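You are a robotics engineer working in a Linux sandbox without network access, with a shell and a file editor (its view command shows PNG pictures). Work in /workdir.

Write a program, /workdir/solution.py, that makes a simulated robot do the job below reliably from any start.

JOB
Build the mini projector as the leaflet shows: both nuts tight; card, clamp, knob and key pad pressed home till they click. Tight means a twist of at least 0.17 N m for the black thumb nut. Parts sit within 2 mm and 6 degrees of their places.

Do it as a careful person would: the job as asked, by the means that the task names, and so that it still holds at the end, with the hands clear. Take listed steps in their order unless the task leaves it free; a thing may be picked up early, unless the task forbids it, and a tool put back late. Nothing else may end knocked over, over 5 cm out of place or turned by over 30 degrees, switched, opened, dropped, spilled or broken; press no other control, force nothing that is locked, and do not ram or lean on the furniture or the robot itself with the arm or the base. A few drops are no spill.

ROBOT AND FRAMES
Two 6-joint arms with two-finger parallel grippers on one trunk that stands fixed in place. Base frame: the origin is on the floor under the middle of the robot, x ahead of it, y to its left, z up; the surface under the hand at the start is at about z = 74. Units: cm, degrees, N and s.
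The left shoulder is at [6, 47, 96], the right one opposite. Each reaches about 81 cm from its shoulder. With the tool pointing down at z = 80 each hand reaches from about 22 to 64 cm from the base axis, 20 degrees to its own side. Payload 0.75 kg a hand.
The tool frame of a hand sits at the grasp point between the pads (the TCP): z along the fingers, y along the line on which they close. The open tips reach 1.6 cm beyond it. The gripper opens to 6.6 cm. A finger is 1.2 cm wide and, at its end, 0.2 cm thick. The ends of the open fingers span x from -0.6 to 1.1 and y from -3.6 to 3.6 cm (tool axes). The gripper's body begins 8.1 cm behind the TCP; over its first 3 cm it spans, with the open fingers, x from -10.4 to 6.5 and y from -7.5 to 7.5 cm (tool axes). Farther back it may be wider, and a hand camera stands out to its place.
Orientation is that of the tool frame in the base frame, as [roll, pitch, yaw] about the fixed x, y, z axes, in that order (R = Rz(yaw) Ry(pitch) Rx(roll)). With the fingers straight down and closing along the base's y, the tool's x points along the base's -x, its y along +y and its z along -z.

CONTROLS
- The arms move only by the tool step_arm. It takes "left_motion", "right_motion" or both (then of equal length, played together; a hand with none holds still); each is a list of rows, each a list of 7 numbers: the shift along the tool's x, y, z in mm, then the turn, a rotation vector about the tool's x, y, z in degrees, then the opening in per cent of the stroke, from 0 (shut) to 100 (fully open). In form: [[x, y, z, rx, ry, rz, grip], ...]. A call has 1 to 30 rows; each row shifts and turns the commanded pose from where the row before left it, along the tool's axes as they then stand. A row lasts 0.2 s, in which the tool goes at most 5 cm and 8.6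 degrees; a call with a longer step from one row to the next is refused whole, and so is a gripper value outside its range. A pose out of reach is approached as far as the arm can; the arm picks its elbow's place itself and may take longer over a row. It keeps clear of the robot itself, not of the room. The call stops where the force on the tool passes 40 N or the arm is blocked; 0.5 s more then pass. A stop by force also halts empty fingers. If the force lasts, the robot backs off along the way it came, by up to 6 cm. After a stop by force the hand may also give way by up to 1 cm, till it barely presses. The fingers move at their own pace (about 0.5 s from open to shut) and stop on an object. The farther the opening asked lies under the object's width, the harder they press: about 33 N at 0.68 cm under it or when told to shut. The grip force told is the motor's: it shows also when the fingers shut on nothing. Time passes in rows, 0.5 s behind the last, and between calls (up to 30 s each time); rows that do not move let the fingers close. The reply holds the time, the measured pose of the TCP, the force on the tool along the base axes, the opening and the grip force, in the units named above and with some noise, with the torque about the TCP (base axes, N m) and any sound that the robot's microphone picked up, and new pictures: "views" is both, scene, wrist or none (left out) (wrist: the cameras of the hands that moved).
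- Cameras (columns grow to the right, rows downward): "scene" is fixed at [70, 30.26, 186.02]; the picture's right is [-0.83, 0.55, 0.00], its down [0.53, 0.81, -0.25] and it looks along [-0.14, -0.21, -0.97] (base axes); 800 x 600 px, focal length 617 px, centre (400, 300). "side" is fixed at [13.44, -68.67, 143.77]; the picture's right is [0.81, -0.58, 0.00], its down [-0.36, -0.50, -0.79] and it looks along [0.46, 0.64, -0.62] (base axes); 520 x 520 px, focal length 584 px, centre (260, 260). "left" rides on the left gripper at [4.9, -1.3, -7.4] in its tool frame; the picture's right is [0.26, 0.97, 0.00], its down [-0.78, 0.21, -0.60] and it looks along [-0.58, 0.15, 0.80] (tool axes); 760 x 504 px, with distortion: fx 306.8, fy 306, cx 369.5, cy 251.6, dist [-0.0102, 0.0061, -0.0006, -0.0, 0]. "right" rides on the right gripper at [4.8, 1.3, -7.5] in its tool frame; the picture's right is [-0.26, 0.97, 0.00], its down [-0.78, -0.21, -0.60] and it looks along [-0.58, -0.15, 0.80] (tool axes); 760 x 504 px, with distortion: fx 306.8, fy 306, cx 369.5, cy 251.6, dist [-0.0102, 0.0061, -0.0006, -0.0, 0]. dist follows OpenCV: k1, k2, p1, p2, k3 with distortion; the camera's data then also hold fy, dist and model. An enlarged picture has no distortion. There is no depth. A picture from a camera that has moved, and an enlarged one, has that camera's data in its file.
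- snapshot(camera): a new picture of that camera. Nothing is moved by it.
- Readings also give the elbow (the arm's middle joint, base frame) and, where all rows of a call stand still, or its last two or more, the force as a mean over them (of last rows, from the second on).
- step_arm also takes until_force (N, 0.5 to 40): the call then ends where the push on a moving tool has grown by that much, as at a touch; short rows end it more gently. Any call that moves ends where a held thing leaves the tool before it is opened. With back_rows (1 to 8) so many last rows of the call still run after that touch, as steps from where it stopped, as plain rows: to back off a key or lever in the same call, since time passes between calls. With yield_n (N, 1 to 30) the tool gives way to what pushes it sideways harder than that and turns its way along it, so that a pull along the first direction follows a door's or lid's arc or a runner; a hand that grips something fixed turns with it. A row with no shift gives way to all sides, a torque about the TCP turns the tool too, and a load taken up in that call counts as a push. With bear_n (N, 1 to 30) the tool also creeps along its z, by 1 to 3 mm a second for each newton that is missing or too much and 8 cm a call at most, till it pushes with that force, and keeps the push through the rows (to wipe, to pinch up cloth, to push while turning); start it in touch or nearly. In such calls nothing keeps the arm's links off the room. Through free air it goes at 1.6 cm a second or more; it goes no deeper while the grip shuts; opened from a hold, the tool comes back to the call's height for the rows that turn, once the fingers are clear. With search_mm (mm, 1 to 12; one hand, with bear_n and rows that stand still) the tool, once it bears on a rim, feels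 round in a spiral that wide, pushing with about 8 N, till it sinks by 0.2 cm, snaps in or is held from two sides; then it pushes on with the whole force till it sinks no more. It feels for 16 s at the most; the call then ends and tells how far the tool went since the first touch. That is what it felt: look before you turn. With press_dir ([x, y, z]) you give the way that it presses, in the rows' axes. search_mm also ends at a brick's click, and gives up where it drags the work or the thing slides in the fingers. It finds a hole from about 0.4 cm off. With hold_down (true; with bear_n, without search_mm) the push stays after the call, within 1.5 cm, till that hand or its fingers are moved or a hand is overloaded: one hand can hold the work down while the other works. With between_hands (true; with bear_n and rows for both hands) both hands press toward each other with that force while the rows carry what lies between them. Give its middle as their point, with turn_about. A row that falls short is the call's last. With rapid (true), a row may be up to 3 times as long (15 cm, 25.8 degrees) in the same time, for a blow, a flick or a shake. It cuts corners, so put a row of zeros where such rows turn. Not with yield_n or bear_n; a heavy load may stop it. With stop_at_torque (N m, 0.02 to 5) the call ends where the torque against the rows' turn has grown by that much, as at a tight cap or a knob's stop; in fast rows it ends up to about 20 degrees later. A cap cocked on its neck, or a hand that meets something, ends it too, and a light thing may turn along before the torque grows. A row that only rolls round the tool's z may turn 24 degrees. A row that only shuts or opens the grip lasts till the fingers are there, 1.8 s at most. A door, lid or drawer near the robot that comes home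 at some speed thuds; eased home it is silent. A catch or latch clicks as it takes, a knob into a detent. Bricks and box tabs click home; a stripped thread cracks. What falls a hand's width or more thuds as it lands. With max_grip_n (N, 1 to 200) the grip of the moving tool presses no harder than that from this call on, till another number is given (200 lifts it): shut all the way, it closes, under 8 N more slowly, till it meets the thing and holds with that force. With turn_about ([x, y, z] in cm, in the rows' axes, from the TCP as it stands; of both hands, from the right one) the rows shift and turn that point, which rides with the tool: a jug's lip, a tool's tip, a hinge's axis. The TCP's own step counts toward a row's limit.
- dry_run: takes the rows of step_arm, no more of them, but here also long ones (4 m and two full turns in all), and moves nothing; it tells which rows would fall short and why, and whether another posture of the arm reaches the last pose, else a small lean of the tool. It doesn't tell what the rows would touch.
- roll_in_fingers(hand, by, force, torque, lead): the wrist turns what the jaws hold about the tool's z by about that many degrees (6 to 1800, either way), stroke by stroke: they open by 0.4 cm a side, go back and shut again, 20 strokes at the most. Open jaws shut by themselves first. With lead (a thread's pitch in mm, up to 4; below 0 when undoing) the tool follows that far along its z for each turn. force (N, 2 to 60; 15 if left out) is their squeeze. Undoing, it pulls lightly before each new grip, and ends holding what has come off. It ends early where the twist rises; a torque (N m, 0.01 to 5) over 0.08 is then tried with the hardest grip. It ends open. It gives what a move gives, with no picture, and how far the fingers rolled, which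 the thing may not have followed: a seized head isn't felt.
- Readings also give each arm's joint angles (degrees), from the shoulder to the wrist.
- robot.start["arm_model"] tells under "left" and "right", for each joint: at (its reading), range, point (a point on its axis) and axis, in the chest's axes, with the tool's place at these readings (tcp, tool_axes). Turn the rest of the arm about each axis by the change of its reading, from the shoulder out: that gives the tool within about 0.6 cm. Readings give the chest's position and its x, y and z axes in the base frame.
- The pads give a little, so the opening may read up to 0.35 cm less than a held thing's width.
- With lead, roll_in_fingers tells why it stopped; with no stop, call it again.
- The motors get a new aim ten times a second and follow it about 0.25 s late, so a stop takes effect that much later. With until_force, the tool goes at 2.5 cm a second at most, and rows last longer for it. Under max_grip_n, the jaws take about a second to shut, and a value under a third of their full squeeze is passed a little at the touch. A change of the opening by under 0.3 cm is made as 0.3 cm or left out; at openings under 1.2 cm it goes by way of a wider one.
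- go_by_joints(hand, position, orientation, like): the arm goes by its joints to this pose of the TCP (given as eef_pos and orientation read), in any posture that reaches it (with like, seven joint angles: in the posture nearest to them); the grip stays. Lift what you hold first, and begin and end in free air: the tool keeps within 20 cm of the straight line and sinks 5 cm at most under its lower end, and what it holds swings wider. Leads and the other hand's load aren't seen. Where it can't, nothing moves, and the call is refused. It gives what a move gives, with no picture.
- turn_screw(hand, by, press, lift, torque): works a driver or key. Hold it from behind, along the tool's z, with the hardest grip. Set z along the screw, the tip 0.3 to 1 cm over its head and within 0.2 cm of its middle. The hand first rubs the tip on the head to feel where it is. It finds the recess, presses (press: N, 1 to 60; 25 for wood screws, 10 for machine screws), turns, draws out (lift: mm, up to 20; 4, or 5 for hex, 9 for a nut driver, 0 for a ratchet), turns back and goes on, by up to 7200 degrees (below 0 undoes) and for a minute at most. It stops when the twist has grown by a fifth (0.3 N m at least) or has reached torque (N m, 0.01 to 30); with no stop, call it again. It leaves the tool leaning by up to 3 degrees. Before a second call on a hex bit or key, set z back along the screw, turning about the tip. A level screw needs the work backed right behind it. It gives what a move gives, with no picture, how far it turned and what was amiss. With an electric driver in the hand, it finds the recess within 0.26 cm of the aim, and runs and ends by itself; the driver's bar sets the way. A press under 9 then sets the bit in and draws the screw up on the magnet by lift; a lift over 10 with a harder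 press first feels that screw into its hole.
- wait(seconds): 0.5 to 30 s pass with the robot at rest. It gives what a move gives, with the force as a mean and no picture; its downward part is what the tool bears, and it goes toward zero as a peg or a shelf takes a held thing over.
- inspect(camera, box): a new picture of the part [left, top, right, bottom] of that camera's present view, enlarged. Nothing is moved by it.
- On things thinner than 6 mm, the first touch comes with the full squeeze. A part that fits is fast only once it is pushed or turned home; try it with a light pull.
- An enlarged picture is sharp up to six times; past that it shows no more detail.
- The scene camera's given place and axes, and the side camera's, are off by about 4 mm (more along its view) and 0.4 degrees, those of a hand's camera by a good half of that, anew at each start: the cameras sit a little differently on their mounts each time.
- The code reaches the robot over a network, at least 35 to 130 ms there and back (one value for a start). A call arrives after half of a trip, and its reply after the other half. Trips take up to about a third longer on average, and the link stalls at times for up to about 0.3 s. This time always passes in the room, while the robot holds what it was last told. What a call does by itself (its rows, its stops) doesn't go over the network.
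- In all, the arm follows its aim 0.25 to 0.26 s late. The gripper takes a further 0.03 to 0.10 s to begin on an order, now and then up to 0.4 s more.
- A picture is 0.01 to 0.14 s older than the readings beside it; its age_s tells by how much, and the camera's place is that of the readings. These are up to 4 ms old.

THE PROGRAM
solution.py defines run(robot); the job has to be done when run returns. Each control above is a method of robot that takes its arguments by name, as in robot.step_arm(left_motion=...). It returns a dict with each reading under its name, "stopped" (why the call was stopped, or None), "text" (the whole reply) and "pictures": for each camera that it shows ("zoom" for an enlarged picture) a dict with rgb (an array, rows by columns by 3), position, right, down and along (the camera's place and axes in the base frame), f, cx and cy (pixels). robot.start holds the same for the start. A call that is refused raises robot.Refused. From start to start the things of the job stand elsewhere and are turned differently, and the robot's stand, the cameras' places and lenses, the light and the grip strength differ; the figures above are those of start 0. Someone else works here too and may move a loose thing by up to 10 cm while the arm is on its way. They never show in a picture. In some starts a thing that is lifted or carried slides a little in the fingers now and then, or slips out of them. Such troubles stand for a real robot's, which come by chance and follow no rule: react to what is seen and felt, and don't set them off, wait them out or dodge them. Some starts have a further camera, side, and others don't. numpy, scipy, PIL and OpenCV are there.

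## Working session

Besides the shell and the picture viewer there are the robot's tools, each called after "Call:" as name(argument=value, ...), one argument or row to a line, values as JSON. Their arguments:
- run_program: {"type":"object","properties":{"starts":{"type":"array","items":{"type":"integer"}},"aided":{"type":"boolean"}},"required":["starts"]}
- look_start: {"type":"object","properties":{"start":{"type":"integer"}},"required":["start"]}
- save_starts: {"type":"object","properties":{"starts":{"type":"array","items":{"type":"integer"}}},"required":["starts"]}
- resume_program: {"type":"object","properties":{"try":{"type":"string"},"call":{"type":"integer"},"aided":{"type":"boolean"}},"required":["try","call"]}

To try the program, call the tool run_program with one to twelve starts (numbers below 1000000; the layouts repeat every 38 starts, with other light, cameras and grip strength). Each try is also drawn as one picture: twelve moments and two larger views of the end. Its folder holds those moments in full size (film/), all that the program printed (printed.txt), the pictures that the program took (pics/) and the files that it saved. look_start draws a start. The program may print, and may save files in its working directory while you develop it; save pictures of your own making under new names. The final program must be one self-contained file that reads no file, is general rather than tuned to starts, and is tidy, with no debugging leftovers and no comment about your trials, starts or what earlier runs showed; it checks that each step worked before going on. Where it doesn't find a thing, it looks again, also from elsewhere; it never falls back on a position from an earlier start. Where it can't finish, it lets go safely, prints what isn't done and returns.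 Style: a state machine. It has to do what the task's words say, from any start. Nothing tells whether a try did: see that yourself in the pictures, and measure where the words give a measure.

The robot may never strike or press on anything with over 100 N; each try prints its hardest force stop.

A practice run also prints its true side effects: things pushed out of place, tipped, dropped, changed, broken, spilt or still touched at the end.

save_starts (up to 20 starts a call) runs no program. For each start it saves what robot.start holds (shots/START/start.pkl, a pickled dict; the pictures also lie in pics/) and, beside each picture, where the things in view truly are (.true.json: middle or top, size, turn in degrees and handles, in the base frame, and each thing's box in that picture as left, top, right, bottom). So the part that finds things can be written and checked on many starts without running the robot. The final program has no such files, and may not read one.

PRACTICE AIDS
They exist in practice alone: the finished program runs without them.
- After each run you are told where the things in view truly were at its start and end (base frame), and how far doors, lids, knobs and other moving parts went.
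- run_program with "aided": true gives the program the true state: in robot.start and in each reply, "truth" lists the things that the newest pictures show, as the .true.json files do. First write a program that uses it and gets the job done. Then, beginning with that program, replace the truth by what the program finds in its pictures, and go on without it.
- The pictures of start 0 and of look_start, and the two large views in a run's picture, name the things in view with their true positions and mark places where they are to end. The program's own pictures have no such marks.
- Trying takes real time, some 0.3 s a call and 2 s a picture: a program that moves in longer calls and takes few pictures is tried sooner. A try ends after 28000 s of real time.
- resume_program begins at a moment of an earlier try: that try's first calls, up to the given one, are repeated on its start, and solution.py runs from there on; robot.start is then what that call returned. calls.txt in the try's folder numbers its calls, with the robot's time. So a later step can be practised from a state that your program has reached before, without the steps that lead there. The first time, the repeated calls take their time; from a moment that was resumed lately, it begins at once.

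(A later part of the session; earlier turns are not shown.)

```bash
cd /workdir; ls; ls src dev; wc -l src/*
```

```text
build.sh
data
dev
pics
runs
shots
solution.py
src
start0
dev:
__pycache__
ba.py
cal1.py
cal2.py
cal3.py
cal4.py
camfix.py
collect1.py
collect2.py
collect3.py
collect4.py
crops.py
ctl.py
ctl2.py
ctl3.py
ctl4.py
ctl5.py
dbg.py
drops.py
ds.py
e1.py
e_col.py
e_hue.py
e_pref.py
e_show.py
ed.py
ends.py
exp1.py
exp2.py
faces.py
faces2.py
fake.py
gripstats.py
hl.py
hooks.py
lag.py
lag2.py
ld.py
lg.py
lib.py
m2.py
m3.py
m4.py
m5.py
m_ch2.py
m_chassis.py
m_finger.py
m_finger2.py
m_parts.py
m_room.py
mkpairs.py
notes.py
psheet.py
raw.py
rep.py
rims.py
seg.py
sh.py
sheet.py
short.py
simple.py
st_in.py
t1.py
t_bare.py
t_bare2.py
t_beside.py
t_cloth.py
t_cloth2.py
t_cov.py
t_diag.py
t_fall.py
t_fall2.py
t_fan.py
t_fan2.py
t_fan3.py
t_fan4.py
t_held.py
t_hunt.py
t_neg.py
t_nov.py
t_plan.py
t_rate.py
t_right.py
t_seat.py
t_seat2.py
t_seat3.py
t_settle.py
t_stuck.py
t_survey.py
t_turn.py
truth.py
v_hunt.py
v_neg.py
ver.py
vw.py

src:
05_note.py
10_geom.py
20_shape.py
30_parts.py
40_vision.py
45_match.py
46_hunt.py
50_belief.py
55_arm.py
60_sight.py
70_plan.py
80_job.py
     4 src/05_note.py
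   176 src/10_geom.py
   108 src/20_shape.py
   325 src/30_parts.py
   305 src/40_vision.py
    62 src/45_match.py
   165 src/46_hunt.py
    83 src/50_belief.py
   208 src/55_arm.py
   427 src/60_sight.py
   345 src/70_plan.py
   709 src/80_job.py
  2917 total
```

```bash
cd /workdir; cat src/60_sight.py
```

```text
# ---------------------------------------------------------------- what is where

ON_TABLE = spread(3.0, 0.02, 0.1, 20)
TUMBLED = spread(3.0, 0.3, 5, 20)
IN_HOLDER = spread(0.05, 0.02, 0.8, 0.8)
SNUG, NARROW, WIDE = ((0.05, 0.5),), ((0.05, 0.5), (0.5, 6)), ((0.15, 1.5), (0.9, 12))
PLAY = spread(0.04, 0.03, 0.8, 0.8)


def model_error(ray, radius):
    """The covariance that blur and small faults of a model leave in a pose, for a thing of this size at this ray."""
    blur = 0.008 + 0.0006 * np.linalg.norm(ray)
    cov = np.diag(np.square([blur] * 3 + [0.08 * DEG + blur / radius] * 3))
    cov[:3, :3] += np.outer(ray, ray) * (blur / radius) ** 2
    cov[3:, 3:] += (np.eye(3) - np.outer(unit(ray), unit(ray))) * (1.5 * blur / radius) ** 2
    return cov


class Thing(Frame):
    def __init__(self, belief, name):
        super().__init__(belief, None, np.eye(4), np.zeros((6, 6)))
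        self.become(name)
        self.found = self.seated = self.sought = self.doubtful = self.lost = False
        self.grip, self.moves, self.shunned, self.sheen, self.least = None, 0, [], 0.0, 1.0

    def become(self, name):
        self.name, self.kind, self.shape = name, KINDS[name], KINDS[name].shape

    @property
    def host(self):
        return self.parent if isinstance(self.parent, Thing) else None

    @property
    def held(self):
        return self.parent is not None and not self.host

    @property
    def known(self):
        return self.found and (not self.host or self.host.known)

    @property
    def centre(self):
        return apply(self.pose, self.shape.centre)


class World:
    """The things on the table, and the looks that find them and keep the arms' calibration."""

    def __init__(self, robot):
        self.robot, self.belief = robot, Belief()
        self.arms = {hand: Arm(robot, self.belief, hand) for hand in HANDS}
        self.cameras = {hand: arm.camera for hand, arm in self.arms.items()}
        self.cameras["scene"] = Frame(self.belief, None, camera_pose(robot.start["pictures"]["scene"]), spread(0.4, 0.8, 0.4, 0.4))
        self.cloths = {eye: View(robot.start["pictures"][eye], camera).cloth for eye, camera in self.cameras.items()}
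        self.things = [Thing(self.belief, name) for name in list(KINDS) + list(PAIRS) if name != "projector"]
        self.table, self.reserved, self.phantoms = np.zeros((0, 2), np.float32), [], []
        for holder in self.things:
            for name, site in holder.kind.sites:
                thing = next(t for t in self.missing() if t.name == name)
                thing.attach(holder, site, IN_HOLDER)
                thing.found = True

    def named(self, name):
        return next(thing for thing in self.things if thing.name == name)

    def missing(self):
        return [thing for thing in self.things if not thing.found]

    def riders(self, frame):
        return [thing for thing in self.things if thing.found and thing.rides_on(frame)]

    def load(self, thing):
        """What rides on a thing, as (shape, pose in the thing's frame)."""
        return [(rider.shape, inv(thing.pose) @ rider.pose) for rider in self.riders(thing)]

    def forget(self, thing):
        thing.attach(None, thing.pose, TUMBLED)
        thing.found, thing.seated, thing.sought, thing.least = False, False, True, 1.0
        thing.lost = thing.doubtful = bool(thing.kind.pinches) and thing.name != "chassis"

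    def close_up(self, chassis):
        """Once the cover is on, the chassis and all that it holds count as one thing."""
        self.things = [thing for thing in self.things if not thing.rides_on(chassis)]
        chassis.become("projector")

    def obstacles(self, *without):
        left_out = [thing for frame in without for thing in [frame] + self.riders(frame)]
        return [(PLATFORM, np.eye(4))] + [(t.shape, t.pose) for t in self.things if t.known and t not in left_out]

    def occluders(self, view, *without):
        items = self.obstacles(*without)
        for arm in self.arms.values():
            items += arm.hand_items() + ([] if arm.camera is view.camera else arm.link_items())
        return items

    def room(self, points, *without):
        """How far places on the table (... x 2) are from every thing and from the table's edge."""
        points = np.concatenate([points, np.zeros(points.shape[:-1] + (1,))], -1)
        sides = ConvexHull(self.table).equations
        room = -(points[..., :2] @ sides[:, :2].T + sides[:, 2]).max(-1) - 1
        for shape, pose in self.obstacles(*without) + self.reserved:
            points[..., 2] = apply(pose, shape.centre)[2]
            outside = np.abs(apply(inv(pose), points) - shape.centre) - (shape.high - shape.centre)
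            room = np.minimum(room, np.linalg.norm(np.maximum(outside, 0), axis=-1))
        return room

    def view(self, eye, centre=None, radius=0.0):
        """A new picture from a camera, enlarged round a place if one is given."""
        picture, camera = self.robot.start["pictures"][eye], self.cameras[eye]
        size = np.array(picture["rgb"].shape[1::-1])
        low, span = np.zeros(2), size
        if centre is not None:
            whole = View(picture, camera)
            span = size * np.clip(2 * max(radius, 5.6) * whole.scale_at(centre) / size[1], 1 / 6, 1)
            low = np.clip(whole.project(centre) - span / 2, 0, size - span)
        corners = [int(round(v)) for v in (*low, *(low + span))]
        reply = self.robot.inspect(camera=eye, box=corners)
        for arm in self.arms.values():
            arm.heard += reply["text"]
        return View(reply["pictures"]["zoom"], camera, self.cloths[eye])

    # -- measuring known things

    def lever(self, camera, frame, shape):
        """How the error terms move a shape, about its centre, as the camera sees it."""
        return adjoint(shift(*-apply(frame.pose, shape.centre))) @ (frame.sway() - camera.sway())

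    def doubt(self, camera, frame, shape):
        H = self.lever(camera, frame, shape)
        return H @ self.belief.cov @ H.T

    def absorb(self, camera, frame, shape, found):
        """Feeds what a fit adds to its prior into the filter. A thing that has clearly moved is loosened first."""
        posterior = np.linalg.inv(found.cov)
        noise = np.linalg.inv(posterior - 0.999 * np.linalg.inv(found.prior))
        seen = offset(shape, frame.pose, found.start) + noise @ posterior @ offset(shape, found.start, found.pose)
        noise = noise + model_error(apply(frame.pose, shape.centre) - camera.pose[:3, 3], shape.radius)
        if isinstance(frame, Thing) and seen @ np.linalg.solve(self.doubt(camera, frame, shape) + noise, seen) > 30:
            frame.loosen(spread(0.5, 0.5, 5, 5) if frame.parent else spread(0.5, 0.01, 0.05, 5))
        self.belief.update(self.lever(camera, frame, shape), seen, noise)

    def pinched(self, thing, pose):
        """Whether both fingers would touch a held thing at this pose."""
        arm = self.arms[thing.parent.parent.hand]
        pads = [[(TIP_MIDDLE + x, side * arm.opening / 2, TIP - z) for x in (-0.25, 0, 0.25) for z in (0, 0.5, 1)] for side in (1, -1)]
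        return all(thing.shape.distance(apply(inv(pose) @ arm.pose, pad), 1.0) < 0.3 for pad in pads)

    def measure(self, view, thing, slacks, least=0.27, lead=1.18):
        """Fits a known thing in a view, allowing in turn for each slack (cm, degrees). A slacker fit is believed
        only if it is better by this lead. True if the thing was seen."""
        others, riders, tried, least = self.occluders(view, thing), self.load(thing), [], min(least, thing.least)
        for move, spin in slacks:
            free = spread(move, move, spin, spin) if thing.parent else spread(move, 0.05, 0.3, spin)
            if thing.held:
                pivot = adjoint(shift(*-thing.centre) @ thing.parent.pose @ shift(*PINCH))
                free = pivot @ np.diag(np.square([move, move / 3, move, spin * DEG / 3, spin * DEG, spin * DEG / 3])) @ pivot.T
            prior = 1.5 * self.doubt(view.camera, thing, thing.shape) + free
            found = fit(view, thing.shape, thing.pose, prior, others, riders)
            tried.append(Fit(thing.pose) if thing.held and not self.pinched(thing, found.pose) else found)
            if tried[-1].merit > least + 0.15:
                break
        found = max(tried, key=lambda f: f.merit / lead ** min(tried.index(f), 1.3))
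        note("measure", thing, view, found)
        if found.merit > least:
            self.absorb(view.camera, thing, thing.shape, found)
        return found.merit > least

    def turned_round(self, view, thing):
        """Whether a thing on the table fits the view better after a quarter or half turn."""
        others, prior, poses = self.occluders(view, thing), spread(0.25, 0.05, 0.5, 3), [thing.pose]
        for angle in (180,) if thing.kind.large else (90, 180, 270):
            pose = shift(*thing.centre) @ turn(2, angle) @ shift(*-thing.centre) @ thing.pose
            if not any(thing.kind.alike(pose @ guise, other, 0.1) for other in poses for guise in thing.kind.guises):
                poses.append(pose)
        fits = [fit(view, thing.shape, pose, prior, others) for pose in poses] if len(poses) > 1 else [Fit(thing.pose)]
        best = max(fits, key=lambda found: found.merit)
        note("turns", thing.name, np.array([found.merit for found in fits]))
        if best.merit > fits[0].merit + 0.03:
            self.enter(thing, view.camera, best)
        return best.merit > fits[0].merit + 0.03

    def audit(self):
        """Checks with the scene camera that no cloth shows where a thing should be. Returns the things that have moved."""
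        view, moved = self.view("scene"), []
        cloth = np.linalg.norm(view.departure[..., 1:], axis=2) < 0.12
        hidden = silhouette(view, [item for arm in self.arms.values() for item in arm.hand_items() + arm.link_items()], 3)
        for thing in self.things:
            if thing.found and not thing.parent and thing.name != "leaflet":
                body = cv2.erode(silhouette(view, [(thing.shape, thing.pose)]).astype(np.uint8), np.ones((5, 5), np.uint8)) > 0
                shown = cloth[body & ~hidden]
                if len(shown) > 0.5 * body.sum() and shown.sum() > 8 + (thing.sheen + 0.06) * len(shown):
                    note("audit", thing, shown.sum(), len(shown))
                    before = thing.pose
                    if not self.measure(self.view("scene", thing.centre, thing.shape.radius + 2), thing, WIDE):
                        self.forget(thing)
                    if thing.found and gap(before, thing.pose)[0] < 0.8:
                        thing.sheen = min(shown.mean(), 0.6)
                    else:
                        moved.append(thing)
        return moved

    def measure_fingers(self, view, arm):
        """The fingers in the hand's own picture show how its camera is mounted."""
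        shape = jaws(round(arm.opening, 2))
        prior = 1.5 * self.doubt(view.camera, arm.tool, shape) + spread(0.02, 0.02, 0.1, 0.1)
        found = fit(view, shape, arm.pose, prior)
        note("fingers", arm, view, found)
        if found.merit > 0.4:
            self.absorb(view.camera, arm.tool, shape, found)

    # -- finding missing things

    def free_pixels(self, view):
        """Where the view shows the table, or its strip in the ledge's shade, with nothing known before it."""
        corners = np.vstack([self.table, self.table[self.table[:, 0] < LEDGE_FRONT + 3.5] - (3.5, 0)])
        slab = Shape([Solid([(x, y, z) for x, y in corners for z in (TABLE, TABLE + 0.1)], CLOTH, True)], 20)
        grid = pixel_grid((0, 0), view.size // 4 + 1) * 4
        places = view.on_plane(grid.reshape(-1, 2), TABLE)
        sides = slab.planes[np.abs(slab.planes[:, 2]) < 0.5]
        on_table = ((places @ sides[:, :3].T + sides[:, 3]).max(1) < -1).reshape(grid.shape[:2])
        on_table = np.kron(on_table, np.ones((4, 4), bool))[:view.size[1], :view.size[0]]
        margin = int(0.35 * view.scale_at(view.on_plane(view.size / 2, TABLE)) + 0.5)
        return on_table & ~silhouette(view, self.occluders(view), margin)

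    def blobs(self, view, least):
        """Unexplained patches of at least this area (square cm), as (pixel, radius in cm)."""
        marked = (np.linalg.norm(view.departure[..., 1:], axis=2) > 0.19) & self.free_pixels(view)
        marked = cv2.morphologyEx(marked.astype(np.uint8), cv2.MORPH_OPEN, np.ones((3, 3), np.uint8))
        _, _, stats, middles = cv2.connectedComponentsWithStats(marked)
        found = []
        for (_, _, width, height, area), uv in zip(stats[1:], middles[1:]):
            scale = view.scale_at(view.on_plane(uv, TABLE))
            if area > least * scale ** 2:
                found.append((uv, math.hypot(width, height) / 2 / scale))
        return found

    def guesses(self, view, direction, radius, names):
        """What the blob in this direction may be, as (merit, name, fit, contents)."""
        def ground(z):
            return view.on_plane(view.project(direction), z)

        large = KINDS[names[0]].large
        small = view.shrunk(min(1.0, (2.0 if large else 5.5) / view.scale_at(ground(TABLE))))
        matcher, drawn = Matcher(small, self.free_pixels(small)), []
        reach = int((0.4 * radius + 0.7) * small.scale_at(ground(TABLE)))
        for name in names:
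            kind, contents = KINDS[name], self.load(self.named(name))
            for rest, load in itertools.product(kind.rests[:kind.usual], [contents, []] if name == "cradle" and contents else [contents]):
                span = 360 // sum(np.allclose((rest @ twin)[2, :3], rest[2, :3]) for twin in kind.twins)
                for yaw in range(-20, 21, 5) if name == "leaflet" else range(0, span, 15):
                    pose = turn(2, yaw) @ rest
                    centre = apply(pose, kind.shape.centre)
                    pose = shift(*ground(centre[2]) - centre) @ pose
                    drawn.append((*matcher.slide([(kind.shape, np.eye(4))] + load, pose, reach), name, load))
        drawn.sort(key=lambda entry: -entry[0])
        chosen, others = [], self.occluders(view)
        for gain, pose, name, load in drawn:
            alike = [T for _, T, n, _ in chosen if n == name]
            fresh = all(gap(T, pose @ twin)[1] > 35 for T in alike for twin in KINDS[name].twins)
            if gain > 0.6 * drawn[0][0] > 0 and len(chosen) < 6 and len(alike) < max(3, 6 // len(names)) and fresh:
                chosen.append((gain / drawn[0][0], pose, name, load))
        results = []
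        for share, pose, name, load in chosen:
            shape = KINDS[name].shape
            pose = matcher.slide([(shape, np.eye(4))] + load, pose, reach // 2)[1]
            centre = apply(pose, shape.centre)
            H = adjoint(shift(*-centre)) @ view.camera.sway()
            errors, ray = np.sqrt(np.diag(H @ self.belief.cov @ H.T)), np.r_[centre - view.pose[:3, 3], 0, 0, 0]
            prior = spread(*[0.5 if large else 0.2] * 2, 0.5 + errors[3:5].max() / DEG, 6)
            found = fit(view, shape, pose, prior + np.outer(ray, ray) * (errors[2] / ray[2]) ** 2, others, load, 2)
            colours = likeness(view, shape, found.pose, others + [(s, found.pose @ T) for s, T in load])
            note("guess", name, view, found, share, colours)
            results.append((found.merit * (0.5 + 0.5 * share) * (0.6 + 0.4 * colours), name, found, load))
        return results

    def lay(self, thing, pose):
        """Notes that a thing lies on the table, in the rest nearest to this pose."""
        level, usual = thing.kind.levelled(pose), thing.kind.rest_near(pose)[0] < thing.kind.usual
        level = raised(level, TABLE - apply(level, thing.shape.vertices)[:, 2].min())
        thing.attach(None, level, ON_TABLE if usual and thing.name != "leaflet" else TUMBLED)
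        thing.found, thing.sheen = True, 0.0

    def enter(self, thing, camera, found):
        self.lay(thing, found.pose)
        self.absorb(camera, thing, thing.shape, found)

    def inland(self, view, point):
        """How far a place is inside the cloth's edge."""
        return cv2.pointPolygonTest(cv2.convexHull(np.vstack([self.table, view.table]).astype(np.float32)), point[:2].tolist(), True)

    def credible(self, view, thing, pose):
        """A part has to lie over the cloth within reach, not behind the leaflet, and not where the scene camera
        has taken something else for it."""
        centre, leaflet = apply(pose, thing.shape.centre), self.named("leaflet")
        depth, side, _ = apply(inv(leaflet.pose), centre)
        mistaken = any(name == thing.name and np.linalg.norm(centre[:2] - place) < 1.5 for name, place in self.phantoms)
        return (self.inland(view, centre) > -0.5 and not (leaflet.found and depth > 1 and abs(side) < 25)
                and min(np.linalg.norm((centre - shoulder)[:2]) for shoulder in SHOULDER.values()) < 82
                and not (mistaken and np.linalg.norm(view.pose[:3, 3] - centre) > 60))

    def discover(self, eye):
        """Looks for the missing things among what a camera shows on the table."""
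        view = self.view(eye)
        if eye == "scene" and not len(self.table):
            self.table = view.table
        for least, wanted in ((150, lambda t: t.name == "leaflet"), (40, lambda t: t.kind.large),
                              (1.2, lambda t: not t.kind.large), (1.2, lambda t: not t.kind.large)):
            names = list(dict.fromkeys(t.name for t in self.missing() if wanted(t)))
            guesses = []
            for uv, radius in self.blobs(view, least) if names else []:
                place = view.on_plane(uv, TABLE + 1.5)
                if least > 100:
                    guesses += self.guesses(view, place, radius, names)
                elif radius < 9 or least > 10:
                    guesses += self.guesses(self.view(eye, place, radius + 4), place, radius, names)
            guesses.sort(key=lambda guess: -guess[0] * np.clip(0.65 + 0.1 * self.inland(view, guess[2].pose[:3, 3]), 0.6, 1))
            for merit, name, found, contents in guesses:
                thing = next((t for t in self.missing() if t.name == name), None)
                if (thing and merit > 0.2 and (thing.kind.large or self.credible(view, thing, found.pose))
                        and clearance(thing.shape, found.pose, self.obstacles()[1:]) > -0.3):
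                    note("enter", name, view, found, merit)
                    self.enter(thing, view.camera, found)
                    for absent in [] if contents else self.riders(thing):
                        self.forget(absent)

    # -- finding parts that have fallen

    def glimpse(self, view, thing):
        """A frozen view and what it shows besides this thing, once the other things in it have been measured."""
        for other in self.things:
            if other.found and not other.parent and other is not thing and other.name != "leaflet":
                if view.inside(view.project(apply(other.pose, other.shape.wire))).mean() > (0.25 if other.kind.large else 0.9):
                    self.measure(view, other, NARROW)
        return view.frozen(), self.occluders(view, thing)

    def put(self, thing, found):
        """Notes that a fallen part lies as this fit has it: flat on the table, or else on what props it up."""
        pose = max((found.pose @ guise for guise in thing.kind.guises), key=lambda T: T[2, 2])
        if gap(thing.kind.levelled(pose), pose)[1] < 8 and apply(pose, thing.shape.vertices)[:, 2].min() < TABLE + 0.35:
            self.lay(thing, pose)
            thing.fade(0.0, spread(0.2, 0.05, 1, 3))
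        else:
            props = [(clearance(thing.shape, pose, [(t.shape, t.pose)] + [(s, t.pose @ T) for s, T in self.load(t)]), k)
                     for k, t in enumerate(self.things) if t.found and not t.parent and t is not thing and (t.kind.large or t.kind.sites)]
            room, k = min(props, default=(1.0, 0))
            thing.attach(self.things[k] if room < 0.6 else None, pose, spread(0.15, 0.15, 3, 3))
        thing.found, thing.least = True, max(0.14, 0.7 * found.merit)

    def rummage(self, eye, thing):
        """Looks for a fallen part where it last was, at every odd patch on the cloth, and on the holders and large things."""
        whole, best = self.view(eye), (0.13, None)
        places = [(whole.on_plane(uv, TABLE + 1), radius + 2) for uv, radius in self.blobs(whole, 0.8) if radius < 6 + thing.shape.radius]
        places += [(t.centre, t.shape.radius + 1) for t in self.things if t.found and t.name != "leaflet" and (t.kind.large or t.kind.sites)]
        places.sort(key=lambda entry: np.linalg.norm(entry[0] - thing.centre) - entry[1])
        for place, reach in [(np.r_[thing.centre[:2], TABLE + 2], 7)] + places[:12]:
            if best[0] < 0.3 and whole.inside(whole.project(place)) and apply(inv(whole.pose), place)[2] > 10:
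                view, others = self.glimpse(self.view(eye, place, reach + thing.shape.radius), thing)
                rated = [pair for pair in suspects(view, thing.kind, others, place, reach) if self.credible(view, thing, pair[1].pose)]
                note("rivals", thing, view, rated)
                best = max([best] + rated, key=lambda pair: pair[0])
        if best[1]:
            self.put(thing, best[1])

    def reconsider(self, looks, thing, rivals):
        """Rates in all looks the ways in which a part may lie, as (rating, fit): the earlier rivals and those that
        the last look suggests. The best is believed."""
        view, others = looks[-1]
        rivals = rivals[:5] + suspects(view, thing.kind, others, thing.centre, 4.5)[:4]
        rivals = distinct(thing.kind, [cross_check(looks, thing.shape, found) for _, found in rivals])
        rivals = [pair for pair in rivals if pair[0] > 0.13 and self.credible(view, thing, pair[1].pose)]
        note("rivals", thing, view, rivals)
        if rivals:
            self.put(thing, rivals[0][1])
        return rivals


class SeatCheck:
    """Weighs over several views whether a part is in its seat or at some rival pose near it, both in its host's frame."""

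    def __init__(self, world, thing, seat):
        self.world, self.thing, self.seat = world, thing, seat
        self.looks, self.merits, self.empty, self.rivals = [], [], [], []

    def fitted(self, look, local, free):
        (view, others, host, doubt), thing = look, self.thing
        lever = adjoint(shift(*apply(host, thing.host.shape.centre) - apply(host @ local, thing.shape.centre)))
        found = fit(view, thing.shape, host @ local, lever @ doubt @ lever.T + free, others, self.world.load(thing))
        found.pose = inv(host) @ found.pose
        return found

    def followed(self, rival):
        """A rival improved in each look in turn, with its mean merit in them all."""
        for look in self.looks:
            tried = self.fitted(look, rival.pose, 1.5 * rival.cov + spread(0.05, 0.05, 1, 1))
            rival = rival if tried.cov is None else tried
        rival.merit = np.mean([self.fitted(look, rival.pose, PLAY).merit for look in self.looks])
        return rival

    def apart(self, rival, distance):
        """Whether a fit is this far from the seat, without being deeper than the part can go."""
        sunk = apply(rival.pose - self.seat, self.thing.shape.centre)[2] < -0.12
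        return rival.cov is not None and not sunk and not self.thing.kind.alike(rival.pose, self.seat, distance)

    def add(self, view):
        thing, host, seat = self.thing, self.thing.host, self.thing.host.pose @ self.seat
        others = self.world.occluders(view, thing)
        look = (view.frozen(), others, host.pose, 1.5 * self.world.doubt(view.camera, host, host.shape))
        foot = adjoint(shift(*-apply(seat, thing.shape.centre)) @ seat)
        snug = self.fitted(look, self.seat, PLAY + foot @ spread(0, 0, 0 if thing.kind.large else 1.5, 0) @ foot.T)
        bare = host.name != "projector" and see_through(view, thing.shape, host.pose @ snug.pose, (host.shape, host.pose), others)
        self.looks.append(look)
        self.merits.append(snug.merit)
        self.empty.append(bare > 0.45)
        loose = [self.fitted(look, self.seat, spread(0.3, 0.5, tilt, 8)) for tilt in (8, 16)]
        rivals = [self.followed(rival) for rival in self.rivals + loose if self.apart(rival, 0.12)]
        self.rivals = sorted((rival for rival in rivals if self.apart(rival, 0.17)), key=lambda rival: -rival.merit)[:3]
        note("verify", self, view, snug, loose[0], bare)

    @property
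    def lead(self):
        """By how much the best rival beats the seat."""
        return self.rivals[0].merit - np.mean(self.merits) if self.rivals else 0.0

    def passes(self, margin):
        return self.lead < margin and np.where(self.empty, 0, self.merits).mean() > 0.23
```

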